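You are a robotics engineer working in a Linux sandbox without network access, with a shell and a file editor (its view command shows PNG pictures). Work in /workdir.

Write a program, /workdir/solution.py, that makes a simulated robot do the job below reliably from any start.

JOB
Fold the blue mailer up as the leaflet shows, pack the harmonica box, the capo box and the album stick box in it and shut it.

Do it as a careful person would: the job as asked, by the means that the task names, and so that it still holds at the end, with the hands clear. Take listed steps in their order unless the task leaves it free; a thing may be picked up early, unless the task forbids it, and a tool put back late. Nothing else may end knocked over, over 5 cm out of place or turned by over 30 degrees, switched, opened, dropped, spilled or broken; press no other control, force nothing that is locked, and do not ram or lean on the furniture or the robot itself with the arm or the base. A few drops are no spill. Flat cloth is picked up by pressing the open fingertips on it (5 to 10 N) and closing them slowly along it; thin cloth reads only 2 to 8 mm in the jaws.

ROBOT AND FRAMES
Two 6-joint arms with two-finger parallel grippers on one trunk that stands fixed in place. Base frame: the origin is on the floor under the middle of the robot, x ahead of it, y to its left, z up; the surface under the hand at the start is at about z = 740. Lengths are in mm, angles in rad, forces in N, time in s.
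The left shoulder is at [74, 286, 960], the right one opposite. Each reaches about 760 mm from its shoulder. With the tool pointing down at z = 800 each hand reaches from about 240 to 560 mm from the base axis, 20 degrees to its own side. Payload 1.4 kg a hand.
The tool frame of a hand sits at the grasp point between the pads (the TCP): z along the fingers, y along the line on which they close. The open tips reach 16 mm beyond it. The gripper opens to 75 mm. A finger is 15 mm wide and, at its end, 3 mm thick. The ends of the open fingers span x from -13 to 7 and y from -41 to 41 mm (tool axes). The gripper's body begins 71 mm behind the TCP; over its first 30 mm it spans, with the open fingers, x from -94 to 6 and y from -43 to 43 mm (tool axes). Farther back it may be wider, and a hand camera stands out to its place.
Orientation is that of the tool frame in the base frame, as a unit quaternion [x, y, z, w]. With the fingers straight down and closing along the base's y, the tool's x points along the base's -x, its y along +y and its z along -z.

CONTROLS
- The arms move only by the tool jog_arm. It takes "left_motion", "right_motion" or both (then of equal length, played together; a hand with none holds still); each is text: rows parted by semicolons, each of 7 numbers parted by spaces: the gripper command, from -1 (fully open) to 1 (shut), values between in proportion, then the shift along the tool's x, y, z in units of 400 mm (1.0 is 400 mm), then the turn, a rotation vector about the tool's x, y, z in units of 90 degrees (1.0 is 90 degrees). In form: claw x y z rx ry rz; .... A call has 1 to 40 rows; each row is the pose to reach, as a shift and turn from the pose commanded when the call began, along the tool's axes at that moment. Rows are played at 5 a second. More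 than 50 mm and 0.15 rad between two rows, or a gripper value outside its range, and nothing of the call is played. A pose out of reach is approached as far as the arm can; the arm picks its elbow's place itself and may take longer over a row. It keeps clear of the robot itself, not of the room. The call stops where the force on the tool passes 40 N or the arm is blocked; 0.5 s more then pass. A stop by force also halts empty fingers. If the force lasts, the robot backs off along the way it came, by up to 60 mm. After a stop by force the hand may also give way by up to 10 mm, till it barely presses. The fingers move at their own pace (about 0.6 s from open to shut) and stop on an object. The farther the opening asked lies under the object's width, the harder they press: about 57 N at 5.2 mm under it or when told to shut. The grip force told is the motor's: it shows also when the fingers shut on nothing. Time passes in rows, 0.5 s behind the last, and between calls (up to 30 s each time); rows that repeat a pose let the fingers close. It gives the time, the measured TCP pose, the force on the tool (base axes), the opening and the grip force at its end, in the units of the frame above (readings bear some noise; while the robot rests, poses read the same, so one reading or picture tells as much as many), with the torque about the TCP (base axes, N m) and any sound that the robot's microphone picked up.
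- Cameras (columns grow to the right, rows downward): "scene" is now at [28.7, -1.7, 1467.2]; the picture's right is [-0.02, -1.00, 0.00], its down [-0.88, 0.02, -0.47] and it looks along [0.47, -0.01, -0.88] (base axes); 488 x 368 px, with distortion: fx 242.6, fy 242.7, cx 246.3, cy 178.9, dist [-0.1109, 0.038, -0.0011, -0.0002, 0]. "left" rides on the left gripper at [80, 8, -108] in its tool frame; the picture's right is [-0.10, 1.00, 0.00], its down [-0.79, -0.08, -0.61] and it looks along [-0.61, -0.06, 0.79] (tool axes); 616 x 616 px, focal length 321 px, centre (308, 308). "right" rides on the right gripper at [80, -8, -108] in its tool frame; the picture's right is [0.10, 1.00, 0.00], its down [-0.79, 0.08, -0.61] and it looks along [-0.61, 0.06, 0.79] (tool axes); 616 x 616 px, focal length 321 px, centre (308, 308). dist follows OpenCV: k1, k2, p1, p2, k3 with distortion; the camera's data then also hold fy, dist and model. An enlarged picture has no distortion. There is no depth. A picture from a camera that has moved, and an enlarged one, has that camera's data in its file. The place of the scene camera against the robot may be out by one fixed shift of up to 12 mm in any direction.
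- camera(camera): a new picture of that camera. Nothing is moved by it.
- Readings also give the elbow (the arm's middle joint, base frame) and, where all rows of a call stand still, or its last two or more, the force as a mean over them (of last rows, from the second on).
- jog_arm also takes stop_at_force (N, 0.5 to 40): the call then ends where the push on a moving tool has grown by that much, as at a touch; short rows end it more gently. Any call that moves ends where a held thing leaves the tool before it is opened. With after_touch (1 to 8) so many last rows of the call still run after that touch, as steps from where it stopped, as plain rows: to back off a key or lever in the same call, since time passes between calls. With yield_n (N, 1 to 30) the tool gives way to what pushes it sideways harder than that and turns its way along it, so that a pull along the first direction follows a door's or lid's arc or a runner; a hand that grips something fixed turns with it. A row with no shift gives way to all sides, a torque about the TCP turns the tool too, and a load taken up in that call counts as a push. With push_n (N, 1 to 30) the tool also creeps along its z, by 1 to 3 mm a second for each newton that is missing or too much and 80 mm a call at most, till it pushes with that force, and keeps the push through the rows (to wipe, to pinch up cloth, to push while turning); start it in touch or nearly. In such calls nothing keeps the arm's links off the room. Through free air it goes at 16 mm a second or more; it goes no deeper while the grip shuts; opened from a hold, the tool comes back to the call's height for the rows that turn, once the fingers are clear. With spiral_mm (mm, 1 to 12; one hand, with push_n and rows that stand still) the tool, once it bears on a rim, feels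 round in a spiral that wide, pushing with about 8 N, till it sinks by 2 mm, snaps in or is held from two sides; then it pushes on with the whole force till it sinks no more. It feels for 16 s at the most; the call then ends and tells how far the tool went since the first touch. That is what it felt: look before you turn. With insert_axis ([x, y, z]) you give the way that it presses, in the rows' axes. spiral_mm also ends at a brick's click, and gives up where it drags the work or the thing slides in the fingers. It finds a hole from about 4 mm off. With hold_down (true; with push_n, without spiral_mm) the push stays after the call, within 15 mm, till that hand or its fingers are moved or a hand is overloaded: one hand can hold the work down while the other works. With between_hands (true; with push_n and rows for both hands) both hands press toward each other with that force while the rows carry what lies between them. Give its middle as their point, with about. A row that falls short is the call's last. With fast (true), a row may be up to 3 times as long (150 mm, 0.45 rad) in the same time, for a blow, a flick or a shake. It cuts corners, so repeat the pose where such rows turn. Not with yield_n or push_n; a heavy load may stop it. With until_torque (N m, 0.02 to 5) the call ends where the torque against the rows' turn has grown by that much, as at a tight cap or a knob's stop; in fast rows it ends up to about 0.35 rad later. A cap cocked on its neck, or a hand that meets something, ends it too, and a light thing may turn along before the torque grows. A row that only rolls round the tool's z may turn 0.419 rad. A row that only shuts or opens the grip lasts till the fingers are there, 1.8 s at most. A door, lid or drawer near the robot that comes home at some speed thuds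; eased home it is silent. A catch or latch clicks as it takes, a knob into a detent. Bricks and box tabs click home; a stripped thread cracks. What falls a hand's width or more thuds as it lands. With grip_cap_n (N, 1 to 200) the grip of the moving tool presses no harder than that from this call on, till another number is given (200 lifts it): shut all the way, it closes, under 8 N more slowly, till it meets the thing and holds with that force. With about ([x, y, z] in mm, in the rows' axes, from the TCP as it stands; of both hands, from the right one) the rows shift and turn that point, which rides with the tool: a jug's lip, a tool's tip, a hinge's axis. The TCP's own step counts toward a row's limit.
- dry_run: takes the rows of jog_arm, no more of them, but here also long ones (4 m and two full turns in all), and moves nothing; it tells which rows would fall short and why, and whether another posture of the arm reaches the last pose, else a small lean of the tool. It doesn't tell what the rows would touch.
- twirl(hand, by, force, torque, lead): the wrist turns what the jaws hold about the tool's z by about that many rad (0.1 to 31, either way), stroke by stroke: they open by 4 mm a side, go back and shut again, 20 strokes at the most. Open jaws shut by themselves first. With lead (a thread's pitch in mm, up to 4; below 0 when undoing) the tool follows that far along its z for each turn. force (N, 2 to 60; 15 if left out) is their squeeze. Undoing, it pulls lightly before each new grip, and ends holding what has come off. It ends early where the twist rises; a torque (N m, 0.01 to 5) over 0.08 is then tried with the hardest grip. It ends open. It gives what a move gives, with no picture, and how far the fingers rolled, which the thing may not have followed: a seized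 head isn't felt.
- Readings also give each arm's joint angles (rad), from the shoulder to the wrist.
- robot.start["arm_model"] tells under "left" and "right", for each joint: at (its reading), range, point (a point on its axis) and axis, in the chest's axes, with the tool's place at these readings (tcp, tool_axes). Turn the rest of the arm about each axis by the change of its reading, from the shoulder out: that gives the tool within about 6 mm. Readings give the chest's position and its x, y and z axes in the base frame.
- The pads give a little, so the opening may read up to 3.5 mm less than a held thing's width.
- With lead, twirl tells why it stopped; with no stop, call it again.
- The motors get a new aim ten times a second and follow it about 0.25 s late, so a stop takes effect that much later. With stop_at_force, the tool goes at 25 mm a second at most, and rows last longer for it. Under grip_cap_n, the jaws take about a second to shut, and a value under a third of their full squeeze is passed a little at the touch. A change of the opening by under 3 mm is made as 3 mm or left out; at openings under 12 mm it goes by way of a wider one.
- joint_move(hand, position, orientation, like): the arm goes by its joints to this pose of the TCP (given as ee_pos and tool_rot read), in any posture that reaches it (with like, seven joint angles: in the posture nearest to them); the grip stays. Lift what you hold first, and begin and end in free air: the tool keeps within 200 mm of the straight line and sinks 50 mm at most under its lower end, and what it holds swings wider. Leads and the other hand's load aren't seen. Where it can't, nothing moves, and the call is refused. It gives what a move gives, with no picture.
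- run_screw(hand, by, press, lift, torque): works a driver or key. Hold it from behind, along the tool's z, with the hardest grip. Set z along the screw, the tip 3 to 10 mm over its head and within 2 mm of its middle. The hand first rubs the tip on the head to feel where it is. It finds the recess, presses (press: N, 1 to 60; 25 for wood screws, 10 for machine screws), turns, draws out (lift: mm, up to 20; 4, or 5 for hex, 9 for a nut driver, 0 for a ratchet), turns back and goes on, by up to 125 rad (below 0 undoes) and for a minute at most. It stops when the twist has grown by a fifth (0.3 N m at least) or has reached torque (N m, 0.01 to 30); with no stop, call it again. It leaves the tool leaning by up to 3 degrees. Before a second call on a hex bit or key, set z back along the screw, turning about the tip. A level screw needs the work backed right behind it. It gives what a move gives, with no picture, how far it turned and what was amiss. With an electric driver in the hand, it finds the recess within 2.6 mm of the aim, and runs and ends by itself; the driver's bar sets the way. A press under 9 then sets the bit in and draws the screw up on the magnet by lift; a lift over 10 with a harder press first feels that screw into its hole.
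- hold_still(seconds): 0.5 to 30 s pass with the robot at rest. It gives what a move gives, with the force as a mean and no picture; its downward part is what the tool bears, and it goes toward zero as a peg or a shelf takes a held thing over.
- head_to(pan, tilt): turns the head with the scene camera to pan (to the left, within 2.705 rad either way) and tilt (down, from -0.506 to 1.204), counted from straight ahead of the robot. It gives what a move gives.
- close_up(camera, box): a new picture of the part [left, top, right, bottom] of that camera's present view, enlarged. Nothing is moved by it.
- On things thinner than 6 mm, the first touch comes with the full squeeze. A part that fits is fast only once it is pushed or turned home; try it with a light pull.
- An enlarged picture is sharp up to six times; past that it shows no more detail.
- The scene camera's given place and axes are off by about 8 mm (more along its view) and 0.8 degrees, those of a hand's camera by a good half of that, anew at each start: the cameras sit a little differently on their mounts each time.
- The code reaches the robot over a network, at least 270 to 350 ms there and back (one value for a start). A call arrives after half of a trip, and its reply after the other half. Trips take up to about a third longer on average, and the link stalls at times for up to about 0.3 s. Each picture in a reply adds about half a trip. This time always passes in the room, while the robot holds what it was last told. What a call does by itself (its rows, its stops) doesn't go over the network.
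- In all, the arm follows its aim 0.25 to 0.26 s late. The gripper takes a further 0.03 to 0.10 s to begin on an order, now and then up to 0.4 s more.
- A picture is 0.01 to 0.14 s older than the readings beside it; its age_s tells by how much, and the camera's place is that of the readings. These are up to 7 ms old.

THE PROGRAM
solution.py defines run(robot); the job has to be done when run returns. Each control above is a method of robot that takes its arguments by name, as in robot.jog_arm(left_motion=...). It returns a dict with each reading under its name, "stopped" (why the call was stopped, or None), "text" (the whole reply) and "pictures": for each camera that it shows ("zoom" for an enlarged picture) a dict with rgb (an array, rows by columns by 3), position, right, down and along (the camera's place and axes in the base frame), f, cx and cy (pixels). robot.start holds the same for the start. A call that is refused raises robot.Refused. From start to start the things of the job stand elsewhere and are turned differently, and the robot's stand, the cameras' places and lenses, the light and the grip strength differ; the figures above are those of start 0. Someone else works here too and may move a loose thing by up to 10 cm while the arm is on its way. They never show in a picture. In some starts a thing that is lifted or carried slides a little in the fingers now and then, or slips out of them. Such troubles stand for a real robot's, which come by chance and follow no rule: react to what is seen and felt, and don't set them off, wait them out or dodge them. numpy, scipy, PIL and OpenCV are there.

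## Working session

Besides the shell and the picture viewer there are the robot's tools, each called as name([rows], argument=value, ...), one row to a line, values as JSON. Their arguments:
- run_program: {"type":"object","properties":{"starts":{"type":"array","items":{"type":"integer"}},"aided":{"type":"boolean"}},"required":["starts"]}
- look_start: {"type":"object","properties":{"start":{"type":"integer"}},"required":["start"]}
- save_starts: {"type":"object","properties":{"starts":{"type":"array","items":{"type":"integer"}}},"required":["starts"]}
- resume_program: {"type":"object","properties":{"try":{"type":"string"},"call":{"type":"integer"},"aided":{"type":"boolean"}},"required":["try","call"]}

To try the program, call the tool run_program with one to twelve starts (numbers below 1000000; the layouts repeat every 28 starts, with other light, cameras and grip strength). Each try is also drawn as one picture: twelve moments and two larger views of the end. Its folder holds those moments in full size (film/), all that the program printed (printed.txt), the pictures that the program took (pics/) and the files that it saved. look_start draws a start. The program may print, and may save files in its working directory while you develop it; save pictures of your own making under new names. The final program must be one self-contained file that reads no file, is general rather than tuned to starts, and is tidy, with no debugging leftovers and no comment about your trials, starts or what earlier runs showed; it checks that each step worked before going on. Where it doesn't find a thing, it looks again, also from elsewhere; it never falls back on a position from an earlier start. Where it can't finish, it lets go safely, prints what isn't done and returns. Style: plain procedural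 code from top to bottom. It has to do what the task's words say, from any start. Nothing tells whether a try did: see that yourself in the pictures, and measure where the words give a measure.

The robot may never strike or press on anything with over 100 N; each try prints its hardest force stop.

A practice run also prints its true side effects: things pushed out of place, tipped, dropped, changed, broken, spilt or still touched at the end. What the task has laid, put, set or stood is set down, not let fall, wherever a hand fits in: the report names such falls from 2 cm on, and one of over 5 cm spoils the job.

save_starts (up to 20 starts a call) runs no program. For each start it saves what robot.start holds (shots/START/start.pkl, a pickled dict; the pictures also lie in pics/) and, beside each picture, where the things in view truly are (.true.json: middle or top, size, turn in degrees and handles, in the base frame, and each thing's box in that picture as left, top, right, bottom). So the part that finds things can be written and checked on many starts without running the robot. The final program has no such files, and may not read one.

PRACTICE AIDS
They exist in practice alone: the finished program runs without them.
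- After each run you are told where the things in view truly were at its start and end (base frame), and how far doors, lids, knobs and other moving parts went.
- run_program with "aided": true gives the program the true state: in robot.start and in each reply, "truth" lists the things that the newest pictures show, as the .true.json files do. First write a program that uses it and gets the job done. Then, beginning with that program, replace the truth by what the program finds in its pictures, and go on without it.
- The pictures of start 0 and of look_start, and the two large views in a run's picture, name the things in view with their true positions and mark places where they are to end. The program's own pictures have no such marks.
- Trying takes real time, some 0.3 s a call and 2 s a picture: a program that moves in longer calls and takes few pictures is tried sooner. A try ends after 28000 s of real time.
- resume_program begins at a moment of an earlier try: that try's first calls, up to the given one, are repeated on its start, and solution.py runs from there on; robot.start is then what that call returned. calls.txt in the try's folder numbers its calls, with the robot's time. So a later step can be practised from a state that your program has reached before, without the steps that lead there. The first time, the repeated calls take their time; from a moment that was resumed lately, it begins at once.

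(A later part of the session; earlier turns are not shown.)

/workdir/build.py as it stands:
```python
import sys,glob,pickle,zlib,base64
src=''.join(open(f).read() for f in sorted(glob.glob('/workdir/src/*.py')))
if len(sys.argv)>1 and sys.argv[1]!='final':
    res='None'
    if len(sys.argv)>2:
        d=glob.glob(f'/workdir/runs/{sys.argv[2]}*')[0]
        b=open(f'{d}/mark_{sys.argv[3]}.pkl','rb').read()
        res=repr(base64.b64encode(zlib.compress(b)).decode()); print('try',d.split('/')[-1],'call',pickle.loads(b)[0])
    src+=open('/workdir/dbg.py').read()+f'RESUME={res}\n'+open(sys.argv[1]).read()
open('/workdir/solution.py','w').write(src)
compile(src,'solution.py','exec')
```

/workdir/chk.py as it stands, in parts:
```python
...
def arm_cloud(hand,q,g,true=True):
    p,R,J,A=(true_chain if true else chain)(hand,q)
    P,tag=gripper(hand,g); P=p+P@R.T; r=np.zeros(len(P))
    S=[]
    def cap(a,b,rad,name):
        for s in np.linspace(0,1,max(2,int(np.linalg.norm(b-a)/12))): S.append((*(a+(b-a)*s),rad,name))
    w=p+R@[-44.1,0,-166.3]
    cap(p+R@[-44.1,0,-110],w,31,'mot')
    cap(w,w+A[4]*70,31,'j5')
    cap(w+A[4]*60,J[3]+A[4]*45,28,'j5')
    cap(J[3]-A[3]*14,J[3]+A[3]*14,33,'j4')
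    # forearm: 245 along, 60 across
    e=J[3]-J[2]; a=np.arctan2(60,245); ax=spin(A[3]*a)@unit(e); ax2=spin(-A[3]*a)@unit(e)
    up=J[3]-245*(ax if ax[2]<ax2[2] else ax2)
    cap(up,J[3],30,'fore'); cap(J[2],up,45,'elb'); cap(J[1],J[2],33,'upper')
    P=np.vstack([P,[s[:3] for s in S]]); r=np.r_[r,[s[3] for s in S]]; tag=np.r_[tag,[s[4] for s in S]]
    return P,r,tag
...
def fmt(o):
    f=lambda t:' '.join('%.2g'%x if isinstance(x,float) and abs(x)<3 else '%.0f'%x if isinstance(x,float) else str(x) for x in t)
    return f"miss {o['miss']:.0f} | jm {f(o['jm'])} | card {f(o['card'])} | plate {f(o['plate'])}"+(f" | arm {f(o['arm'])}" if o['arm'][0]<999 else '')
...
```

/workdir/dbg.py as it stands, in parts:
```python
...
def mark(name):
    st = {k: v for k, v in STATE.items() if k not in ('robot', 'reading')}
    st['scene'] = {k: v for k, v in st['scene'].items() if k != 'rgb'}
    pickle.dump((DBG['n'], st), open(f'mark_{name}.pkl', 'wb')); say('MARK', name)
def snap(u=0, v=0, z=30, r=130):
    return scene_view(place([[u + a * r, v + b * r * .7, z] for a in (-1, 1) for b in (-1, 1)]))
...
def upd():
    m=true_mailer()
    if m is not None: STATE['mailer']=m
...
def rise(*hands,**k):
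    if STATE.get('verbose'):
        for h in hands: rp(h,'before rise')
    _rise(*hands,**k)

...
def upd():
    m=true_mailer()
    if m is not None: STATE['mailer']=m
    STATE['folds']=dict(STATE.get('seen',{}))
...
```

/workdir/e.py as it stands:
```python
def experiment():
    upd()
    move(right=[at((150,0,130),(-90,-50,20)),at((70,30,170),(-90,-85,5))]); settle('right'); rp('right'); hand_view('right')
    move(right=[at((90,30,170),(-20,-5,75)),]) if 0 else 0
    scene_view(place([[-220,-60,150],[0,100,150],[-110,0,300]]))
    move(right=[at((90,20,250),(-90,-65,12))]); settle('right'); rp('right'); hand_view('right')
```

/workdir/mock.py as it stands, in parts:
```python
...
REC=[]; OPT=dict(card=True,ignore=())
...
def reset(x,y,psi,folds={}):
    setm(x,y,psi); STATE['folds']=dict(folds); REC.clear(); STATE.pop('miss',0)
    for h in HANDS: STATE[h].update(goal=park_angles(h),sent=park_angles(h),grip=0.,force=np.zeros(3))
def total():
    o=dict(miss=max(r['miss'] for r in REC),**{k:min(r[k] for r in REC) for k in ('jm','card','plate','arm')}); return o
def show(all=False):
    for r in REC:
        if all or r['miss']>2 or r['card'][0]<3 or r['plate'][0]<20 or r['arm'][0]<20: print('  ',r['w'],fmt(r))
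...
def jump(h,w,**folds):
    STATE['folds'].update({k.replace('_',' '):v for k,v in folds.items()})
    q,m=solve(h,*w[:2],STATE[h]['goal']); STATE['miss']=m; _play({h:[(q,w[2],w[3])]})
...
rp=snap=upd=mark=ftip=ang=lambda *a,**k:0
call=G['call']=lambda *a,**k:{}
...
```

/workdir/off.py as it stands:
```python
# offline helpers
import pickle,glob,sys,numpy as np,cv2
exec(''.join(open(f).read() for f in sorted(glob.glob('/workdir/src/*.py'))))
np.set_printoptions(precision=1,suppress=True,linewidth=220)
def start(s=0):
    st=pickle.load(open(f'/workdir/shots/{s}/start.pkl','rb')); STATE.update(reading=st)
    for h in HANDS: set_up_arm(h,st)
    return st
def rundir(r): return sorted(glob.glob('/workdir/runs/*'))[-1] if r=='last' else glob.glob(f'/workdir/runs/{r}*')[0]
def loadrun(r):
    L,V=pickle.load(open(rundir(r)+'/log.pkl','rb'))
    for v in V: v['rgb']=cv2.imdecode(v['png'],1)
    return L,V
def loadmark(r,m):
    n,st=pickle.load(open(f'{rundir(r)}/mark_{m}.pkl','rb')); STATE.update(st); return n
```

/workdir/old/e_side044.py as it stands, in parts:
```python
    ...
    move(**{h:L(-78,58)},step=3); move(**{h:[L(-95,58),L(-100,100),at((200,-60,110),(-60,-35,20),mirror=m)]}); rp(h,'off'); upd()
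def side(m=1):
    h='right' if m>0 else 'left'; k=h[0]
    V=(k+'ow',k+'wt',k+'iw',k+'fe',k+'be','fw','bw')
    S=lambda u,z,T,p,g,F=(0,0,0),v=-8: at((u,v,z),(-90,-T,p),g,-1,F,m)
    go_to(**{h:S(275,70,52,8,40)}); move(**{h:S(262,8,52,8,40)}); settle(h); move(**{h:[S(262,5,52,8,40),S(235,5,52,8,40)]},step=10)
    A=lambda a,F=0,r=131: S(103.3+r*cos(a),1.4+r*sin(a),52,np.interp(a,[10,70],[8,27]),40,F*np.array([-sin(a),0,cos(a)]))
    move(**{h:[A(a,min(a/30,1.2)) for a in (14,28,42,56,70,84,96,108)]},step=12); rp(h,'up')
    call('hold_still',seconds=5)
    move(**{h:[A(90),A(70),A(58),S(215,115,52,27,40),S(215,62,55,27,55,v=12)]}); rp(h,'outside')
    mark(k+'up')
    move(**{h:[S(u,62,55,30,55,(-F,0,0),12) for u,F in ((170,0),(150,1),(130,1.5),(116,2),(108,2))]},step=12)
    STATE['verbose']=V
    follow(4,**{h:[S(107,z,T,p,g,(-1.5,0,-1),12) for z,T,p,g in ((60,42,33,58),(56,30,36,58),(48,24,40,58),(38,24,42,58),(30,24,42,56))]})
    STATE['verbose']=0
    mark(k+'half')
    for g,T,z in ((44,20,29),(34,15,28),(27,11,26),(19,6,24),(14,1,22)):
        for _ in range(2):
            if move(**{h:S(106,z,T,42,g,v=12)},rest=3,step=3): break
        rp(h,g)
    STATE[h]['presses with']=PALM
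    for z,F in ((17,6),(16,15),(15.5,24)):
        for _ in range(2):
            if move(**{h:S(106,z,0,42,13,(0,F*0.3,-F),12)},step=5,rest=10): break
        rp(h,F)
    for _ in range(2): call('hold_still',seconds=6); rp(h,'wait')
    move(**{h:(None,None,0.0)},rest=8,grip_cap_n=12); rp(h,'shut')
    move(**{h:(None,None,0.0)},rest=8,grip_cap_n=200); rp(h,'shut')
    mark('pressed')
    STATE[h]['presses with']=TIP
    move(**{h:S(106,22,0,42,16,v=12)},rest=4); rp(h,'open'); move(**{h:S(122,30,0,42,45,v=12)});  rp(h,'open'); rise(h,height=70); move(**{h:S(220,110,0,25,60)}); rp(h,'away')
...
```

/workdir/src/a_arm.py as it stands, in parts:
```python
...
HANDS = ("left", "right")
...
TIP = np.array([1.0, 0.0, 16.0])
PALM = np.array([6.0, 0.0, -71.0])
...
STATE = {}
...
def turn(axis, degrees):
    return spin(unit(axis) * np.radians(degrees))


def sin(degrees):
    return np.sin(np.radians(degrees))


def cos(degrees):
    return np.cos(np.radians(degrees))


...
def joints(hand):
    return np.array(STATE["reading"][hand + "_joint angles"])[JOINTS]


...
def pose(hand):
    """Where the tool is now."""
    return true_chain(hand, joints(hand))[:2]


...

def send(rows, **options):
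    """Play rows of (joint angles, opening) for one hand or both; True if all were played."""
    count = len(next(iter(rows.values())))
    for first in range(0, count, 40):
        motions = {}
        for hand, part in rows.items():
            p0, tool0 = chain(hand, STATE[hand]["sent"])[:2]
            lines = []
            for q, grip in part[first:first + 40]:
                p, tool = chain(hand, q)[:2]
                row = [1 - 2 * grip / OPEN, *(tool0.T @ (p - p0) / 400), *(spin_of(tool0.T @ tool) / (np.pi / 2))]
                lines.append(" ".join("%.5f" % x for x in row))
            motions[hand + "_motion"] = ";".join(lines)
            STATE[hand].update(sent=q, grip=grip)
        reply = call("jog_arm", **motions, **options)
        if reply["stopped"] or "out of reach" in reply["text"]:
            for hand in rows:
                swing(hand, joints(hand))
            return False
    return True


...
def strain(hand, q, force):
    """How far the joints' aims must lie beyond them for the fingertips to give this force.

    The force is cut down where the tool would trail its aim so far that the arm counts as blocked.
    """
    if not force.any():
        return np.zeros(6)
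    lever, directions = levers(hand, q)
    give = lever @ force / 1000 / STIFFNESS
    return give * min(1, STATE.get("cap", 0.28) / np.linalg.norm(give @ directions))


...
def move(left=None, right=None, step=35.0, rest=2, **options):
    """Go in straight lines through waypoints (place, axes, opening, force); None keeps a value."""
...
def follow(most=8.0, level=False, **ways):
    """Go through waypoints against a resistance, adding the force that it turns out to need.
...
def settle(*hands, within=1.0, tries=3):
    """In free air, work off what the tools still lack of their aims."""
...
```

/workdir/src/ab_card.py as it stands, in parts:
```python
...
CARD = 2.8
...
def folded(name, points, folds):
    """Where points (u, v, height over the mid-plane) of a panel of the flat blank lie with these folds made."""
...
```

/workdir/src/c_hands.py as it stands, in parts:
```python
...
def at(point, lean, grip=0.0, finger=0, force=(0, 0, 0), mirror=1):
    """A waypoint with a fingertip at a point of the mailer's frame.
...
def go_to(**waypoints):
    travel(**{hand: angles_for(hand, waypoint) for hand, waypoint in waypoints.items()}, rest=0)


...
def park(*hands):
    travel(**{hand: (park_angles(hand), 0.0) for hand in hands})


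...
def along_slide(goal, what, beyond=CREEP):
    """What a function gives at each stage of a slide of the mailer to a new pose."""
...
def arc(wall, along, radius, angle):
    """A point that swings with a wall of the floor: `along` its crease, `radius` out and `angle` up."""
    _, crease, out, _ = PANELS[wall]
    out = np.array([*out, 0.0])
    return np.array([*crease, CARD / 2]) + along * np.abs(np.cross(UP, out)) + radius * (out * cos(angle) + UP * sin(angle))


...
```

View /workdir/tmp/m.png

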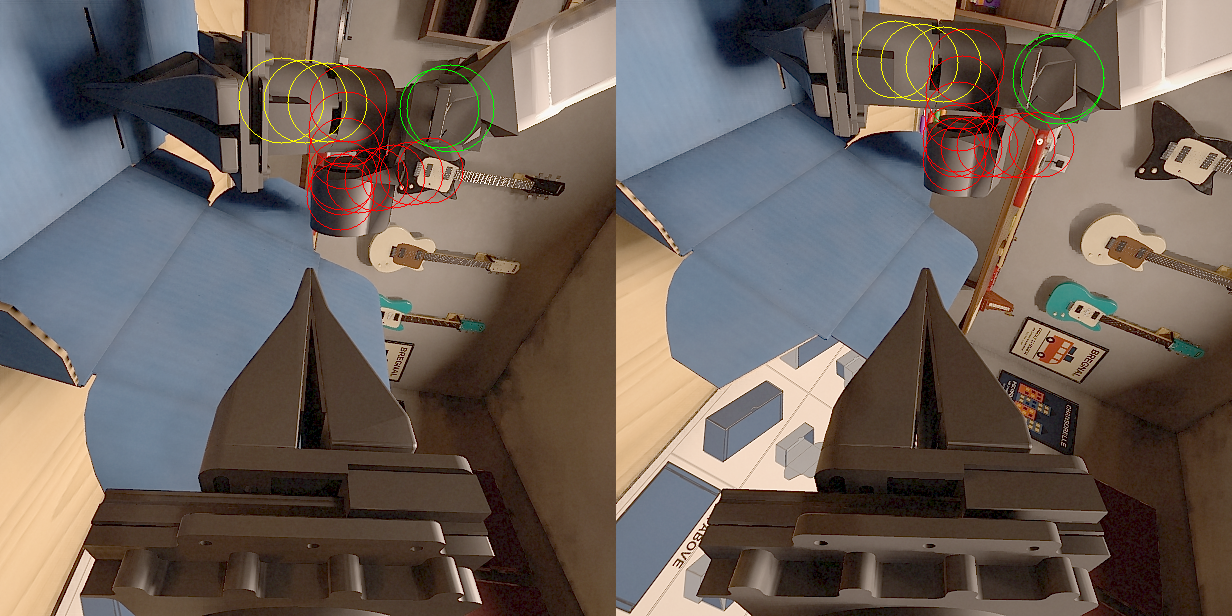

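```bash
cd /workdir && python3 - <<'E'
s=open('chk.py').read()
s=s.replace("""    cap(w,w+A[4]*70,31,'j5')
    cap(w+A[4]*60,J[3]+A[4]*45,28,'j5')
""","""    cap(w,w+A[4]*68,30,'j5')
    for a in range(0,360,45): S.append((*(w+A[4]*90+22*turn(A[4],a)@A[3]),8,'j5'))
    cap(w,J[3],26,'j5')
""")
open('chk.py','w').write(s)
E
python3 - <<'E'
src=open('/workdir/old/e_side044.py').read()
nudge='''def hold_front(h,u,want=91,N=10):
    m=1 if h=='left' else -1
    G=lambda a,r,g,N=0: at(arc('front',u,r,a),(180,a-90,28),g,force=(0,0,-N),mirror=m)
    a=STATE['folds']['front']
    move(**{h:G(a,105,36)}); settle(h,within=2); move(**{h:G(a,42,36)},step=20); settle(h,within=1.5)
    move(**{h:G(a,42,8)}); move(**{h:G(a,42,0)},rest=5,grip_cap_n=200); rp(h,'gripped')
    move(**{h:[G(a,42,0,N),G(want,42,0,N)]},step=3); rp(h,'upright')
def nudge(m=1):
    h='right' if m>0 else 'left'
    B=lambda u,a,F=0: at(folded('right wing',(u,196,-4),{'back':a}),(-90,-55,18),force=(0,-F,0),mirror=m)
    move(**{h:[B(195,85),B(190,64),B(138,64)]}); rp(h,'behind')
    STATE['verbose']=('bw','fw','l','rlw')
    follow(3,**{h:[B(138,a,F) for a,F in ((78,0.2),(86,0.4),(93,0.6),(97,0.6))]}); STATE['verbose']=0
    call('hold_still',seconds=4)
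    move(**{h:B(138,80)},step=4); rp(h,'eased')
    move(**{h:[B(138,72),B(195,72),B(195,100)]}); rp(h,'off'); upd()
'''
side=src[src.index('def side'):src.index('def experiment')]
open('/workdir/e.py','w').write(nudge+side+'''def experiment():
    upd(); STATE['cap']=0.27
    rise('left',height=100); upd()
    hold_front('left',-50); upd()
    nudge(); mark('nudged')
    side()
    snap(30,0,50,190)
    mark('side')
''')
E
cat > t.py <<'E'
from mock import *
import mock
hand_view=scene_view=lambda *a:0
exec(open('e.py').read())
reset(430,170,7,{'back':84,'front':82,'left wing':20,'left inner':17,'right inner':22,'right front ear':85,'right back ear':85})
jump('left',at((-62,-5,CARD),(180,0,30))); jump('right',at((190,0,70),(-90,-50,20))); REC.clear()
experiment(); show(); print(fmt(total()))
E
python3 t.py
```

```text
   experiment:49 miss 0 | jm 0.69 6 | card -13 j5 left wing | plate 196 body | arm 208 body tip
   hold_front:6 miss 0 | jm 0.66 3 | card 2.6 fing front | plate 125 body | arm 210 body tip
   hold_front:6 miss 0 | jm 0.66 3 | card -1.4 tip front | plate 125 body | arm 210 body tip
   hold_front:7 miss 0 | jm 0.66 3 | card -1.4 tip front | plate 104 body* | arm 203 body* tip
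   follow:273 miss 0 | jm 0.79 5 | card -0.23 fing right wing | plate 217 elb* | arm 164 body tip
   follow:273 miss 0 | jm 0.8 5 | card -1.3 fing right wing | plate 225 cam* | arm 154 body tip
   follow:273 miss 0 | jm 0.8 5 | card -1.3 tip right wing | plate 208 cam* | arm 147 body tip
   nudge:15 miss 0 | jm 0.79 5 | card -1.4 tip right wing | plate 203 cam* | arm 145 body tip
   side:23 miss 0 | jm 0.68 5 | card -0.98 fing right inner | plate 119 cam* | arm 33 body tip
   side:27 miss 0 | jm 0.88 5 | card 1.4 tip right back ear | plate 124 cam* | arm 76 body* tip
   follow:273 miss 0 | jm 1.1 4 | card 0.22 tip right back ear | plate 115 cam* | arm 73 body* tip
   follow:273 miss 0 | jm 1.2 6 | card 0.14 tip right back ear | plate 108 cam* | arm 63 body* fing
   follow:273 miss 0 | jm 1.3 6 | card 0.16 tip right back ear | plate 102 cam* | arm 53 body* fing
   follow:273 miss 0 | jm 1.3 3 | card -0.85 tip right back ear | plate 100 cam* | arm 55 body* fing
   follow:273 miss 0 | jm 1.3 3 | card -1.1 tip right back ear | plate 102 cam* | arm 59 body* fing
   side:34 miss 0 | jm 1.3 3 | card -1.1 tip right back ear | plate 104 cam* | arm 66 body* body
   side:34 miss 0 | jm 1.3 5 | card -1.3 tip right back ear | plate 108 cam | arm 67 body* body
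   side:34 miss 0 | jm 1.2 5 | card -1.3 tip right back ear | plate 108 cam | arm 64 body body
   side:34 miss 0 | jm 1.1 5 | card -1.4 tip right back ear | plate 109 cam | arm 58 body body
   side:34 miss 0 | jm 1.1 5 | card -1.4 fing right front ear | plate 110 cam | arm 50 body body
   side:39 miss 0 | jm 1.1 5 | card -1.3 tip right back ear | plate 112 cam | arm 48 body body
   side:39 miss 0 | jm 1.1 5 | card -1.1 tip right back ear | plate 113 cam | arm 48 body body
   side:39 miss 0 | jm 1.1 5 | card -1.1 tip right back ear | plate 113 cam | arm 48 body body
   side:42 miss 0 | jm 1.1 5 | card -1.2 fing right back ear | plate 113 cam | arm 48 body body
   side:43 miss 0 | jm 1.1 5 | card -1.2 fing right back ear | plate 113 cam | arm 48 body body
   side:46 miss 0 | jm 1.1 5 | card -1.1 tip right back ear | plate 110 cam* | arm 46 body body
miss 0 | jm 0.65 5 | card -13 j5 left wing | plate 100 cam* | arm 33 body tip
```

```bash
cd /workdir && python3 build.py e.py 036 ears
```

```text
try 036_start0 call 242
```

resume_program(try="036_start0", call=242, aided=true)

```text
start 0: the program ran to its end; ended at 648 s after 53 calls; force stops 0; side effects: band mailer front is still touched; picture: runs/046_start0/film.png
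truly, at the start (base frame, mm): blue mailer middle [405.0, 129.0, 741.0], turned -77.0 degrees; harmonica box middle [435.0, -346.0, 756.0], turned 162.0 degrees; blue mailer inside top [409.0, 130.0, 743.0], turned -77.0 degrees; capo box middle [457.0, -277.0, 756.0], turned 162.0 degrees; album stick box middle [479.0, -209.0, 756.0], turned 162.0 degrees; blue mailer front wall middle [312.0, 107.0, 741.0], turned to 0.0 degrees (shut 90.0, open 0.0); blue mailer right front ear middle [342.0, -15.0, 741.0], turned to -0.0 degrees (shut 90.0, open 0.0); order board middle [457.0, -277.0, 744.0], turned 162.0 degrees; blue mailer right inner wall middle [455.0, -84.0, 741.0], turned to 0.0 degrees (shut 90.0, open 0.0); blue mailer right wall top middle [446.0, -46.0, 741.0], turned to 0.0 degrees (shut 90.0, open 0.0); blue mailer left front ear middle [284.0, 231.0, 741.0], turned to -0.0 degrees (shut 90.0, open 0.0); blue mailer right outer wall middle [437.0, -7.0, 741.0], turned to -0.0 degrees (shut 90.0, open 0.0); blue mailer left outer wall middle [373.0, 265.0, 741.0], turned to -0.0 degrees (shut 90.0, open 0.0); blue mailer back wall middle [498.0, 151.0, 741.0], turned to -0.0 degrees (shut 90.0, open 0.0); blue mailer right back ear middle [525.0, 28.0, 741.0], turned to 0.0 degrees (shut 90.0, open 0.0); blue mailer left wall top middle [364.0, 304.0, 741.0], turned to 0.0 degrees (shut 90.0, open 0.0)
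truly, at the end (base frame, mm): blue mailer middle [434.0, 172.0, 742.0], turned -83.0 degrees; harmonica box middle [435.0, -346.0, 756.0], turned 162.0 degrees; blue mailer inside top [438.0, 172.0, 743.0], turned -83.0 degrees; capo box middle [457.0, -277.0, 756.0], turned 162.0 degrees; album stick box middle [479.0, -209.0, 756.0], turned 162.0 degrees; blue mailer front wall middle [376.0, 165.0, 778.0], turned to 90.8 degrees (shut 90.0, open 0.0); blue mailer left front ear middle [361.0, 291.0, 777.0], turned to -0.7 degrees (shut 90.0, open 0.0); blue mailer right wall top middle [451.0, 24.0, 803.0], turned to 37.1 degrees (shut 90.0, open 0.0); blue mailer right inner wall middle [447.0, 58.0, 816.0], turned to 75.1 degrees (shut 90.0, open 0.0); blue mailer right lid wing middle [523.0, 62.0, 871.0], turned to 1.4 degrees (shut 90.0, open 0.0); blue mailer left outer wall middle [418.0, 311.0, 742.0], turned to 0.2 degrees (shut 90.0, open 0.0); blue mailer right outer wall middle [448.0, 46.0, 771.0], turned to 51.3 degrees (shut 90.0, open 0.0); blue mailer right front ear middle [413.0, 68.0, 777.0], turned to 87.5 degrees (shut 90.0, open 0.0); blue mailer back wall middle [497.0, 179.0, 778.0], turned to 81.8 degrees (shut 90.0, open 0.0); blue mailer right back ear middle [483.0, 74.0, 780.0], turned to 84.0 degrees (shut 90.0, open 0.0); blue mailer left back ear middle [483.0, 305.0, 776.0], turned to -0.7 degrees (shut 90.0, open 0.0)
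truly, parts that move: blue mailer front wall turns from 90 (shut) to 0 (open) degrees: 0 at the start, 0 to 91.7 on the way, 90.8 at the end; blue mailer right front ear turns from 90 (shut) to 0 (open) degrees: -0 at the start, -0 to 90.4 on the way, 87.5 at the end; blue mailer right inner wall turns from 90 (shut) to 0 (open) degrees: 0 at the start, 0 to 132.9 on the way, 75.1 at the end; blue mailer right wall top turns from 90 (shut) to 0 (open) degrees: 0 at the start, 0 to 69.3 on the way, 37.1 at the end; blue mailer left front ear turns from 90 (shut) to 0 (open) degrees: -0 at the start, -0.7 to -0 on the way, -0.7 at the end; blue mailer right outer wall turns from 90 (shut) to 0 (open) degrees: -0 at the start, -0 to 90.4 on the way, 51.3 at the end; blue mailer left outer wall turns from 90 (shut) to 0 (open) degrees: -0 at the start, -0 to 0.2 on the way, 0.2 at the end; blue mailer back wall turns from 90 (shut) to 0 (open) degrees: -0 at the start, -0 to 92.3 on the way, 81.8 at the end
```

```bash
cd /workdir && cat $(ls -d runs/* | tail -1)/out.txt
```

```text
[250] gripped l tip [-50.6 -65.1  43.9] err [-0.6  0.9  1.1] F [1 1 0] op 2  | bw=74 fw=80 rbe=84 rfe=86 riw=22 | off [0 2 0] tilt 0
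[251] upright l tip [-51.4 -58.5  42.8] err [-1.4 -0.2 -0.6] F [-1 -2 12] op 2  | bw=74 fw=91 rbe=84 rfe=86 riw=22
[252] behind r tip [134.3 119.5 123. ] err [-3.7 -3.1  0.2] F [ 1 -4  0] op 0  | bw=75 fw=91 llw=26 rbe=84 rfe=86
[253]     r tip [140  92 135] lack [-2  0 -1] ff [-0.  -0.2  0. ] op 0 bw=82 fw=91 l=0 rlw=2
[254]     r tip [139  71 136] lack [-1  2  1] ff [-0.5 -0.2 -0.2] op 0 bw=90 fw=91 l=0 rlw=2
[255]     r tip [139  56 138] lack [-1  0  1] ff [-0.7 -0.1 -0.2] op 0 bw=92 fw=92 l=2 rlw=5 | off [0 1 0] tilt 1
[256]     r tip [139  48 138] lack [-1 -2  0] ff [-0.9 -0.1 -0.2] op 0 bw=92 fw=92 l=3 rlw=10 | off [0 0 0] tilt 1
[258] eased r tip [136.7  87.2 135.7] err [-1.3  0.5  0.1] F [ 0 -3  1] op 0  | bw=85 fw=91 llw=26 rbe=84 rfe=86
[259] off r tip [197.1  40.8 139.4] err [2.1 1.7 2.4] F [ 0  2 -1] op 0  | bw=83 fw=91 llw=26 rbe=84 riw=22
[259] MARK nudged
[266] up r tip [ 48.4  -8.1 143. ] err [-1.5 -0.1  0.4] F [ 2 -1  1] op 40  | fw=91 rbe=90 rfe=90 riw=37 row=90 rwt=8
[268] outside r tip [198.7  10.6  78.6] err [ 0.  -1.4 -6.7] F [ 0 -1  0] op 55  | bw=82 fw=91 rbe=84 rfe=88 riw=22 row=49
[268] MARK rup
[270]     r tip [84 14 86] lack [ 1 -2 -6] ff [-1.5  0.  -1. ] op 58 bw=81 fw=91 rbe=90 rfe=90 riw=47 row=90 rwt=13
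[271]     r tip [79 16 77] lack [ 2 -4 -6] ff [-1.9  0.3 -1.8] op 58 bw=81 fw=91 rbe=90 rfe=90 riw=62 row=90 rwt=15
[272]     r tip [77 16 65] lack [ 2 -4 -5] ff [-1.9  0.2 -2.2] op 58 bw=81 fw=91 rbe=90 rfe=90 riw=80 row=90 rwt=15
[273]     r tip [79 13 49] lack [ 1 -1  1] ff [-1.7 -0.2 -2.3] op 58 bw=81 fw=91 rbe=90 rfe=90 riw=99 row=90 rwt=15
[274]     r tip [80 12 40] lack [1 0 1] ff [-1.3 -0.8 -1.7] op 54 bw=81 fw=91 rbe=90 rfe=90 riw=110 row=90 rwt=14
[274] MARK rhalf
[275] 44 r tip [84.2 14.6 38.2] err [-0.2  2.6  1.3] F [ 2 -2  1] op 44  | bw=81 fw=91 rbe=89 rfe=90 riw=125 row=89 rwt=10
[276] 34 r tip [87.2 15.1 36.7] err [-1.4  3.1  4. ] F [ 2 -3  2] op 34  | bw=81 fw=91 rbe=90 rfe=90 riw=133 row=90 rwt=13
[277] 27 r tip [91.5 15.1 33.5] err [-0.3  3.1  4.7] F [ 1 -2  3] op 26  | bw=81 fw=91 rbe=90 rfe=90 riw=128 row=90 rwt=28 | off [-2  0  1] tilt 0
[278]   >> stopped in row 2 (right hand): the held thing left the tool; the commanded pose is now the measured one
[278]   >> STOP stopped in row 2 (right hand): the held thing left the tool; the commanded pose is now the measured one
[280] 19 r tip [93.5 15.5 32.3] err [-2.   3.5  7.2] F [ 2 -3  2] op 19  | bw=81 fw=91 rbe=90 rfe=90 riw=123 row=90 rwt=43
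[281]   >> stopped in row 3 (right hand): the held thing left the tool; the commanded pose is now the measured one
[281]   >> STOP stopped in row 3 (right hand): the held thing left the tool; the commanded pose is now the measured one
[283] 14 r tip [96.5 15.6 31.2] err [-1.5  3.6  9. ] F [1 0 4] op 13  | bw=81 fw=91 rbe=90 rfe=90 riw=121 row=90 rwt=53
[284] 6 r tip [97.3 17.5 23.2] err [-1.3  5.5  6.2] F [ 2 -2  8] op 13  | bw=82 fw=91 rbe=90 rfe=90 riw=120 row=90 rwt=55
[285] 15 r tip [101.2  18.7  20.8] err [2.7 6.7 4.8] F [ 2 -6 18] op 13  | bw=82 fw=91 rbe=90 rfe=90 riw=112 row=90 rwt=65
[286] 24 r tip [101.7  19.6  20.3] err [3.2 7.6 4.8] F [ 2 -8 27] op 13  | bw=83 fw=91 rbe=90 rfe=90 riw=108 row=90 rwt=69
[287] wait r tip [102.2  20.1  19.8] err [3.7 8.1 4.3] F [ 2 -8 27] op 13  | bw=83 fw=91 rbe=90 rfe=90 riw=108 row=90 rwt=69
[288] wait r tip [101.1  19.9  20.1] err [2.6 7.9 4.6] F [ 2 -8 27] op 13  | bw=83 fw=91 rbe=90 rfe=90 riw=108 row=90 rwt=69 | off [-2  2  1] tilt 0
[289] shut r tip [102.2  20.6  20.1] err [3.7 8.6 4.6] F [ 4 -9 27] op 12  | bw=83 fw=91 rbe=90 rfe=90 riw=108 row=90 rwt=69 | off [-2  2  1] tilt 0
[290] shut r tip [103.3  21.2  20.1] err [4.8 9.2 4.6] F [ 3 -9 27] op 8  | bw=83 fw=91 rbe=90 rfe=90 riw=111 row=90 rwt=69 | off [-3  2  1] tilt 0
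[290] MARK pressed
[291] open r tip [95.1 18.1 26.7] err [-1.9  6.1  4.7] F [-1  1 -1] op 16  | bw=83 fw=91 rbe=90 rfe=90 riw=111 row=90 rwt=62 | off [-2  2  1] tilt 0
[292] open r tip [94.4 18.4 37.5] err [-4.1  6.4  7.5] F [-2  2 -1] op 45  | bw=83 fw=91 rbe=89 rfe=90 riw=100 row=88 rwt=51 | off [-2  2  1] tilt 0
[294] away r tip [189.7  -4.4 116.8] err [0.7 3.6 6.8] F [0 1 0] op 60  | bw=82 fw=91 rbe=84 rfe=88 riw=75 row=51 rwt=37 | off [-2  2  1] tilt 0
[295] MARK side
```

```bash
cd /workdir && cat > e.py <<'E'
def experiment():
    m=1;h='right'
    upd(); STATE['cap']=0.27
    S=lambda u,z,T,p,g,F=(0,0,0),v=-8: at((u,v,z),(-90,-T,p),g,-1,F,m)
    for g,T,z in ((44,20,29),(34,15,28),(27,11,26),(19,6,24),(14,1,22)):
        for _ in range(2):
            if move(**{h:S(106,z,T,42,g,v=12)},rest=3,step=3): break
    rp(h,g)
    move(left=(None,None,30.0,np.zeros(3)),rest=3); rise('left',height=60); rp('left','let go')
    B=lambda u,a,F=0: at(folded('lid',(u,190,-4),{'back':a}),(-90,55,18),force=(0,-F,0))
    move(left=[at((-190,-60,130),(-130,30,20)),B(-200,100),B(-200,66),B(-75,66)]); rp('left','behind')
    STATE['verbose']=('bw','fw','l','rwt','riw')
    follow(4,left=[B(-75,a,F) for a,F in ((78,0.2),(86,0.6),(91,1),(93,1),(93,1))]); STATE['verbose']=0
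    mark('both')
    STATE[h]['presses with']=PALM
    for z,F in ((17,6),(16,12),(15.5,18),(15.5,24)):
        for _ in range(2):
            if move(**{h:S(106,z,0,42,13,(0,F*0.3,-F),12)},step=5,rest=10): break
        rp(h,F)
    for _ in range(2): call('hold_still',seconds=6); rp(h,'wait')
    move(**{h:(None,None,0.0)},rest=8,grip_cap_n=12); rp(h,'shut')
    move(**{h:(None,None,0.0)},rest=8,grip_cap_n=200); rp(h,'shut')
    mark('pressed')
    STATE[h]['presses with']=TIP
    move(**{h:S(106,22,0,42,16,v=12)},rest=4); rp(h,'open'); move(**{h:S(122,30,0,42,45,v=12)});  rp(h,'open'); rise(h,height=70); move(**{h:S(220,110,0,25,60)}); rp(h,'away')
    snap(30,0,50,190)
    mark('side')
E
cat > t.py <<'E'
from mock import *
import mock
hand_view=scene_view=lambda *a:0
exec(open('e.py').read())
reset(434,172,7,{'back':82,'front':90,'left wing':26,'left inner':17,'right inner':22,'right front ear':85,'right back ear':85})
jump('left',at(arc('front',-50,42,90),(180,0,28))); jump('right',at((107,12,30),(-90,-24,42),56,-1)); REC.clear()
experiment(); REC[:]=[r for r in REC if 'ear' not in r['card'][2] or 'left' in r['card'][2]]; show(); print(fmt(total()))
E
python3 t.py; python3 build.py e.py 046 rhalf
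```

```text
   follow:273 miss 0 | jm 0.59 5 | card -1.3 fing left wing | plate 193 cam | arm 134 tip body
   follow:273 miss 0 | jm 0.59 5 | card -1.4 fing left wing | plate 177 cam | arm 128 tip body
   follow:273 miss 0 | jm 0.58 5 | card -1.4 fing left wing | plate 167 cam | arm 125 tip body
   follow:273 miss 0 | jm 0.58 5 | card -1.3 fing left wing | plate 162 cam | arm 124 tip body
   follow:273 miss 0 | jm 0.58 5 | card -1.3 fing left wing | plate 162 cam | arm 124 tip body
miss 0 | jm 0.32 4 | card -1.4 fing left wing | plate 114 cam | arm 50 body body
try 046_start0 call 274
```

resume_program(try="046_start0", call=274, aided=true)

```text
start 0: the program ran to its end; ended at 668 s after 31 calls; force stops 0; side effects: band mailer left dust is still touched; picture: runs/047_start0/film.png
truly, at the start (base frame, mm): blue mailer middle [405.0, 129.0, 741.0], turned -77.0 degrees; harmonica box middle [435.0, -346.0, 756.0], turned 162.0 degrees; blue mailer inside top [409.0, 130.0, 743.0], turned -77.0 degrees; capo box middle [457.0, -277.0, 756.0], turned 162.0 degrees; album stick box middle [479.0, -209.0, 756.0], turned 162.0 degrees; blue mailer front wall middle [312.0, 107.0, 741.0], turned to 0.0 degrees (shut 90.0, open 0.0); blue mailer right front ear middle [342.0, -15.0, 741.0], turned to -0.0 degrees (shut 90.0, open 0.0); order board middle [457.0, -277.0, 744.0], turned 162.0 degrees; blue mailer right inner wall middle [455.0, -84.0, 741.0], turned to 0.0 degrees (shut 90.0, open 0.0); blue mailer right wall top middle [446.0, -46.0, 741.0], turned to 0.0 degrees (shut 90.0, open 0.0); blue mailer left front ear middle [284.0, 231.0, 741.0], turned to -0.0 degrees (shut 90.0, open 0.0); blue mailer right outer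 wall middle [437.0, -7.0, 741.0], turned to -0.0 degrees (shut 90.0, open 0.0); blue mailer left outer wall middle [373.0, 265.0, 741.0], turned to -0.0 degrees (shut 90.0, open 0.0); blue mailer back wall middle [498.0, 151.0, 741.0], turned to -0.0 degrees (shut 90.0, open 0.0); blue mailer right back ear middle [525.0, 28.0, 741.0], turned to 0.0 degrees (shut 90.0, open 0.0); blue mailer left wall top middle [364.0, 304.0, 741.0], turned to 0.0 degrees (shut 90.0, open 0.0)
truly, at the end (base frame, mm): blue mailer middle [422.0, 169.0, 741.0], turned -78.0 degrees; harmonica box middle [435.0, -346.0, 756.0], turned 162.0 degrees; blue mailer inside top [426.0, 170.0, 743.0], turned -78.0 degrees; capo box middle [457.0, -277.0, 756.0], turned 162.0 degrees; album stick box middle [479.0, -209.0, 756.0], turned 162.0 degrees; blue mailer left lid wing middle [447.0, 293.0, 872.0], turned to 26.4 degrees (shut 90.0, open 0.0); blue mailer lid middle [483.0, 182.0, 872.0], turned to 1.2 degrees (shut 90.0, open 0.0); blue mailer right lid wing middle [506.0, 65.0, 872.0], turned to 1.4 degrees (shut 90.0, open 0.0); blue mailer right wall top middle [442.0, 71.0, 814.0], turned to 91.7 degrees (shut 90.0, open 0.0); blue mailer tuck flap middle [484.0, 182.0, 962.0], turned to 0.0 degrees (shut 90.0, open 0.0); blue mailer left back ear middle [456.0, 305.0, 777.0], turned to -0.7 degrees (shut 90.0, open 0.0); blue mailer right outer wall middle [443.0, 68.0, 778.0], turned to 89.6 degrees (shut 90.0, open 0.0); blue mailer right front ear middle [409.0, 64.0, 778.0], turned to 89.5 degrees (shut 90.0, open 0.0); blue mailer right inner wall middle [441.0, 75.0, 778.0], turned to 87.7 degrees (shut 90.0, open 0.0); blue mailer right back ear middle [475.0, 78.0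, 777.0], turned to 89.5 degrees (shut 90.0, open 0.0); blue mailer back wall middle [481.0, 181.0, 778.0], turned to 88.2 degrees (shut 90.0, open 0.0)
truly, parts that move: blue mailer front wall turns from 90 (shut) to 0 (open) degrees: 0 at the start, 0 to 91.7 on the way, 87.8 at the end; blue mailer right front ear turns from 90 (shut) to 0 (open) degrees: -0 at the start, -0 to 90 on the way, 89.5 at the end; blue mailer right inner wall turns from 90 (shut) to 0 (open) degrees: 0 at the start, 0 to 128.1 on the way, 87.7 at the end; blue mailer right wall top turns from 90 (shut) to 0 (open) degrees: 0 at the start, 0 to 91.7 on the way, 91.7 at the end; blue mailer left front ear turns from 90 (shut) to 0 (open) degrees: -0 at the start, -0.7 to -0 on the way, -0.7 at the end; blue mailer right outer wall turns from 90 (shut) to 0 (open) degrees: -0 at the start, -0 to 90.3 on the way, 89.6 at the end; blue mailer left outer wall turns from 90 (shut) to 0 (open) degrees: -0 at the start, -0 to 0.2 on the way, 0.1 at the end; blue mailer back wall turns from 90 (shut) to 0 (open) degrees: -0 at the start, -0 to 92.3 on the way, 88.2 at the end
```

```bash
cd /workdir && cat $(ls -d runs/* | tail -1)/out.txt | grep -v STOP
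```

```text
[279]   >> stopped in row 2 (right hand): the held thing left the tool; the commanded pose is now the measured one
[282] 14 r tip [96.8 16.8 30.7] err [-1.2  4.8  8.6] F [ 2 -3  3] op 14  | bw=81 fw=91 rbe=90 rfe=90 riw=121 row=90 rwt=52
[284] let go l tip [-42.7 -36.6 130. ] err [ 7.6 22.9 26.6] F [ 0  0 -1] op 30  | bw=81 fw=89 llw=26 rbe=90 rfe=90 riw=121 row=90 rwt=52 | off [-1  2 -1] tilt 0
[285] behind l tip [-69.3 127.5 147.8] err [ 5.7 11.6 28.4] F [0 2 0] op 0  | bw=81 fw=88 llw=26 rbe=90 rfe=90 riw=121 row=90 rwt=52 | off [-1  2 -1] tilt 0
[286]     l tip [-72 102 156] lack [ -3 -12 -27] ff [-0.  -0.2  0. ] op 0 bw=81 fw=88 l=1 riw=121 rwt=52
[287]     l tip [-72  77 146] lack [ -3  -4 -14] ff [ 0.2 -1.5 -3.6] op 0 bw=81 fw=88 l=6 riw=121 rwt=53 | off [  1 -10   6] tilt 0
[288]     l tip [-73  66 145] lack [ -2  -5 -13] ff [ 0.  -1.8 -3.9] op 0 bw=81 fw=88 l=9 riw=121 rwt=54 | off [  1 -12   7] tilt 0
[289]     l tip [-74  63 145] lack [ -1  -7 -13] ff [ 0.1 -1.8 -3.9] op 0 bw=82 fw=88 l=10 riw=121 rwt=54 | off [  0 -13   7] tilt 0
[290]     l tip [-74  63 145] lack [ -1  -6 -13] ff [ 0.1 -1.9 -3.9] op 0 bw=82 fw=88 l=10 riw=121 rwt=54 | off [  0 -13   7] tilt 0
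[290] MARK both
[291]   >> stopped in row 2 (right hand): the held thing left the tool; the commanded pose is now the measured one
[293] 6 r tip [99.5 15.5 21.6] err [1.  3.5 4.6] F [ 2 -2 11] op 12  | bw=82 fw=88 l=9 llw=26 rbe=90 rfe=90 riw=119 row=90 rwt=60 | off [  0 -14   7] tilt 0
[294] 12 r tip [101.1  16.8  21.6] err [2.6 4.8 5.6] F [ 2 -3 17] op 12  | bw=82 fw=88 l=8 llw=26 rbe=90 rfe=90 riw=119 row=90 rwt=61 | off [  0 -14   7] tilt 0
[295] 18 r tip [102.1  16.3  20.4] err [3.6 4.3 4.9] F [ 2 -6 23] op 12  | bw=84 fw=88 l=5 llw=26 rbe=90 rfe=90 riw=117 row=90 rwt=63 | off [  0 -14   7] tilt 0
[296]   >> heard: click, click
[296] 24 r tip [103.3  15.8  14.9] err [ 4.8  3.8 -0.6] F [ 2 -8 28] op 12  | bw=86 fw=88 llw=26 rbe=90 rfe=90 riw=98 row=90 rwt=82 | off [  0 -14   7] tilt 0
[297] wait r tip [102.8  16.3  15.6] err [4.3 4.3 0.1] F [ 2 -7 28] op 12  | bw=86 fw=88 llw=26 rbe=90 rfe=90 riw=97 row=90 rwt=83 | off [ -1 -14   7] tilt 0
[298] wait r tip [102.8  16.3  15.6] err [4.3 4.3 0.1] F [ 2 -7 28] op 12  | bw=86 fw=88 llw=26 rbe=90 rfe=90 riw=96 row=90 rwt=85 | off [ -1 -13   7] tilt 0
[299] shut r tip [103.8  17.5  15.9] err [5.3 5.5 0.4] F [ 2 -7 28] op 10  | bw=88 fw=88 llw=26 rbe=90 rfe=90 riw=94 row=90 rwt=87 | off [  0 -10   5] tilt 0
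[300] shut r tip [103.6  18.   16.6] err [5.1 6.  1.1] F [ 2 -7 28] op 9  | bw=88 fw=88 llw=26 rbe=90 rfe=90 riw=93 row=90 rwt=87 | off [ 0 -9  5] tilt 0
[300] MARK pressed
[301] open r tip [96.6 13.3 24.3] err [-0.4  1.3  2.3] F [ 0  0 -1] op 16  | bw=88 fw=88 llw=26 rbe=90 rfe=90 riw=88 row=90 rwt=92 | off [  1 -10   5] tilt 0
[302] open r tip [96.7 13.8 33.9] err [-1.8  1.8  3.9] F [-1  1 -1] op 45  | bw=88 fw=88 llw=26 rbe=90 rfe=90 riw=88 row=90 rwt=92 | off [  1 -10   5] tilt 0
[304] away r tip [189.9  -5.1 114.5] err [0.9 2.9 4.5] F [ 0  0 -1] op 60  | bw=88 llw=26 rbe=90 rfe=90 riw=88 row=90 rwt=92 | off [  1 -10   5] tilt 0
[305] MARK side
```

```bash
cd /workdir
python3 - <<'E'
s=open('/workdir/src/a_arm.py').read()
old='''        if reply["stopped"] or "out of reach" in reply["text"]:
            for hand in rows:
                swing(hand, joints(hand))
            return False
'''
new='''        if reply["stopped"] or "out of reach" in reply["text"]:
            take_up_aims(reply, rows)
            return False
'''
assert old in s
s=s.replace(old,new)
s=s.replace('''def send(rows, **options):''','''def take_up_aims(reply, moving):
    """After a call that was cut short, start afresh from where the arms are."""
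    for hand in HANDS:
        if "commanded pose is now the measured one" in reply["text"]:
            STATE[hand].update(sent=joints(hand), way=np.zeros(6))
            if hand in moving:
                STATE[hand].update(goal=joints(hand), force=np.zeros(3))
        elif hand in moving:
            swing(hand, joints(hand))


def send(rows, **options):''')
s=s.replace('STATE.get("cap", 0.28)','0.27')
open('/workdir/src/a_arm.py','w').write(s)
E
cat > e.py <<'E'
def hold_front(h,u,want=91,N=10):
    m=1 if h=='left' else -1
    G=lambda a,r,g,N=0: at(arc('front',u,r,a),(180,a-90,28),g,force=(0,0,-N),mirror=m)
    a=STATE['folds']['front']
    go_to(**{h:G(a,130,36)})
    move(**{h:G(a,100,36)}); settle(h,within=2); move(**{h:G(a,42,36)},step=20); settle(h,within=1.5)
    move(**{h:G(a,42,8)}); move(**{h:G(a,42,0)},rest=5,grip_cap_n=200); rp(h,'gripped')
    return lambda N=N:G(want,42,0,N)
def ear(end,top,m=1):
    t=-1 if end=='front' else 1
    h='right' if m>0 else 'left'
    name=f'{h} {end} ear'
    def E(a,r=45,F=0,lift=0):
        lean=(-90,-44,np.interp(a,[0,60,130],[12,27,38] if t>0 else [28,20,10]))
        off=np.interp(a,[20,90],[8,3])
        p=folded(name,[m*(100+r),t*(62+np.interp(a,[70,120],[10,12])),-off],{**STATE['folds'],name:a})*[m,1,1]
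        p[2]=max(p[2],10)+lift
        return at(p,lean,force=F*np.array([-sin(a),-t*cos(a),0]),mirror=m)
    go_to(**{h:E(-8,85,0,60)})
    move(**{h:[E(-10,75,0,6),E(-17,47)]}); settle(h); rp(h,'behind ear')
    follow(4,**{h:[E(a,45,np.clip(a/10,0,3)) for a in (5,18,32,46,60,75,90,105,118,130,top,top)]}); rp(h,'in')
    call('hold_still',seconds=7)
    move(**{h:[E(110,45,2),E(90),E(70),E(50,50,0,20),at((190,0,70),(-90,-50,20),mirror=m)]}); rp(h,'out')
def side(m=1):
    h='right' if m>0 else 'left'; k=h[0]
    V=(k+'ow',k+'wt',k+'iw',k+'fe',k+'be','fw','bw')
    S=lambda u,z,T,p,g,F=(0,0,0),v=-8: at((u,v,z),(-90,-T,p),g,-1,F,m)
    go_to(**{h:S(275,70,52,8,40)}); move(**{h:S(262,8,52,8,40)}); settle(h); move(**{h:[S(262,5,52,8,40),S(235,5,52,8,40)]},step=10)
    A=lambda a,F=0,r=131: S(103.3+r*cos(a),1.4+r*sin(a),52,np.interp(a,[10,70],[8,27]),40,F*np.array([-sin(a),0,cos(a)]))
    move(**{h:[A(a,min(a/30,1.2)) for a in (14,28,42,56,70,84,96,108)]},step=12); rp(h,'up')
    call('hold_still',seconds=3)
    move(**{h:[A(90),A(70),A(58),S(215,115,52,27,40),S(215,62,55,27,55,v=12)]}); rp(h,'outside')
    mark(k+'up')
    move(**{h:[S(u,62,55,30,55,(-F,0,0),12) for u,F in ((170,0),(150,1),(130,1.5),(116,2),(108,2))]},step=12)
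    follow(4,**{h:[S(107,z,T,p,g,(-1.5,0,-1),12) for z,T,p,g in ((60,42,33,58),(56,30,36,58),(48,24,40,58),(38,24,42,58),(30,24,42,56))]})
    rp(h,'half'); mark(k+'half')
    for g,T,z in ((44,20,29),(34,15,28),(27,11,26),(19,6,24),(14,1,22)):
        for _ in range(2):
            if move(**{h:S(106,z,T,42,g,v=12)},rest=3,step=3): break
    rp(h,g)
    STATE[h]['presses with']=PALM
    for z,F in ((17,6),(16,15),(15.5,24)):
        for _ in range(2):
            if move(**{h:S(106,z,0,42,13,(0,F*0.3,-F),12)},step=5,rest=10): break
        rp(h,F)
    move(**{h:(None,None,0.0)},rest=8,grip_cap_n=200); rp(h,'shut')
    STATE[h]['presses with']=TIP
    move(**{h:S(106,22,0,42,16,v=12)},rest=4); move(**{h:S(122,30,0,42,45,v=12)}); rise(h,height=70); move(**{h:S(220,110,0,25,60)}); rp(h,'away')
def experiment():
    upd()
    for h in HANDS: swing(h,joints(h))
    B=lambda u,a,F=0: at(folded('lid',(u,190,-4),{'back':a}),(-90,55,18),force=(0,-F,0))
    move(left=[B(-75,75),B(-220,75),B(-240,100)]); park('left'); upd()
    H=hold_front('right',35,88)
    way=along_slide(np.array([410,90,-90.]),lambda:H(0),1.0)
    move(right=way,step=15); settle('right',within=2); STATE['mailer']=np.array([410,90,-90.]); rp('right','carried'); upd()
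    move(right=H())
    ear('back',138,-1); upd()
    ear('front',138,-1); upd()
    mark('lears')
    side(-1)
    move(right=H(0)); move(right=(None,None,36.),rest=3); rise('right'); park('left','right'); upd()
    snap(0,0,90,220)
    mark('box')
E
cat > t.py <<'E'
from mock import *
import mock
hand_view=scene_view=lambda *a:0
def swing(*a): pass
exec(open('e.py').read())
reset(422,169,12,{'back':88,'front':88,'left wing':26,'left inner':17,'right inner':90,'right top':90,'right outer':90,'right front ear':90,'right back ear':90})
jump('left',at((-74,63,145),(-90,55,18))); jump('right',at((220,-8,110),(-90,0,25),60,-1)); REC.clear()
experiment(); R0=total(); REC[:]=[r for r in REC if r['card'][1] not in ('tip','fing') or r['miss']>1 or r['arm'][0]<20 or r['plate'][0]<20]; show(); print(fmt(R0))
E
python3 t.py; python3 build.py e.py 047 side
```

```text
   follow:283 miss 0 | jm 0.71 3 | card 0.6 body left wing | plate 88 cam* | arm 53 body* body
   follow:283 miss 0 | jm 0.65 3 | card 0.066 body left wing | plate 86 cam* | arm 39 body* body
   follow:283 miss 0 | jm 0.6 3 | card -0.33 body left wing | plate 89 cam* | arm 27 body* body
   follow:283 miss 0 | jm 0.58 3 | card -0.51 body left wing | plate 92 cam | arm 17 body* body
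   follow:283 miss 0 | jm 0.57 3 | card -0.88 body left wing | plate 96 cam | arm 10 body* body
   follow:283 miss 0 | jm 0.58 3 | card -1.3 body left wing | plate 100 cam | arm 9 body* body
   follow:283 miss 0 | jm 0.58 3 | card -1.3 body left wing | plate 100 cam | arm 9 body* body
   ear:23 miss 0 | jm 0.59 3 | card -0.38 body left wing | plate 90 cam | arm 25 body* body
   ear:19 miss 0 | jm 0.52 3 | card 33 tip left front ear | plate 0 cam | arm 107 body body
   ear:20 miss 0 | jm 0.38 3 | card 9 fing left front ear | plate 0 cam | arm 87 body* body
   follow:283 miss 0 | jm 0.77 5 | card -0.11 body left wing | plate 78 cam | arm 59 body* body
   follow:283 miss 0 | jm 0.78 5 | card -1.1 body left wing | plate 83 cam* | arm 47 body* body
   follow:283 miss 0 | jm 0.78 5 | card -1.2 body left wing | plate 84 cam* | arm 35 body* body
   follow:283 miss 0 | jm 0.79 5 | card -1.1 body left wing | plate 83 cam* | arm 27 body* body
   follow:283 miss 0 | jm 0.79 5 | card -1.4 body left wing | plate 81 cam* | arm 19 body* body
   follow:283 miss 0 | jm 0.79 5 | card -1.3 body left wing | plate 76 cam* | arm 15 body* body
   follow:283 miss 0 | jm 0.79 5 | card -1.3 body left wing | plate 76 cam* | arm 15 body* body
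   ear:23 miss 0 | jm 0.62 5 | card -0.76 body left wing | plate 75 cam | arm 34 body* body
   side:30 miss 0 | jm 0.59 5 | card -1.4 tip left inner | plate 88 cam | arm 0.74 fing body
   side:32 miss 0 | jm 0.52 5 | card 19 fing left wing | plate 83 cam | arm 1.7 tip body
   follow:283 miss 0 | jm 0.62 3 | card 1.7 fing left wing | plate 78 cam* | arm 1.2 fing body
   follow:283 miss 0 | jm 0.6 3 | card 4 body left wing | plate 74 cam* | arm 0.9 body body
   follow:283 miss 0 | jm 0.55 3 | card 2.3 body left wing | plate 70 cam* | arm 1 fing* body
   follow:283 miss 0 | jm 0.51 3 | card 3 body left wing | plate 69 cam* | arm 0.6 body* body
   follow:283 miss 0 | jm 0.5 3 | card 2.5 body left wing | plate 70 cam* | arm 1.6 body fing
   side:39 miss 0 | jm 0.51 3 | card 2.1 body left wing | plate 73 cam* | arm 1 fing* body
   side:39 miss 0 | jm 0.52 3 | card 1.8 body left wing | plate 76 cam | arm 0.93 body* body
   side:39 miss 0 | jm 0.54 3 | card 1.7 body left wing | plate 77 cam | arm 0.0091 mot body
   side:39 miss 0 | jm 0.55 3 | card 1.9 body left wing | plate 79 cam | arm -6 mot body
   side:39 miss 0 | jm 0.57 3 | card 2 body left wing | plate 80 cam | arm -16 mot body
   side:44 miss 0 | jm 0.59 3 | card 1.5 body left wing | plate 79 cam* | arm -17 mot body
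   side:44 miss 0 | jm 0.59 3 | card 1.5 body left wing | plate 74 cam* | arm -17 mot body
   side:44 miss 0 | jm 0.59 3 | card 1.5 body left wing | plate 69 cam* | arm -17 mot body
   side:46 miss 0 | jm 0.59 3 | card 1.5 body left wing | plate 69 cam* | arm -17 mot body
   side:48 miss 0 | jm 0.59 3 | card 1.5 body left wing | plate 57 cam* | arm -19 mot body
   side:48 miss 0 | jm 0.6 3 | card 2 body left wing | plate 78 cam | arm -17 mot body
   side:48 miss 0 | jm 0.6 3 | card 2 body left wing | plate 74 cam | arm -17 mot body
   side:48 miss 0 | jm 0.73 3 | card 24 fing left wing | plate 82 cam | arm 1.7 body body
   experiment:62 miss 0 | jm 0.24 4 | card 0.86 body flap | plate 107 cam | arm 103 body body
miss 0 | jm 0.23 3 | card -1.4 tip front | plate 0 cam | arm -19 mot body
try 047_start0 call 305
```

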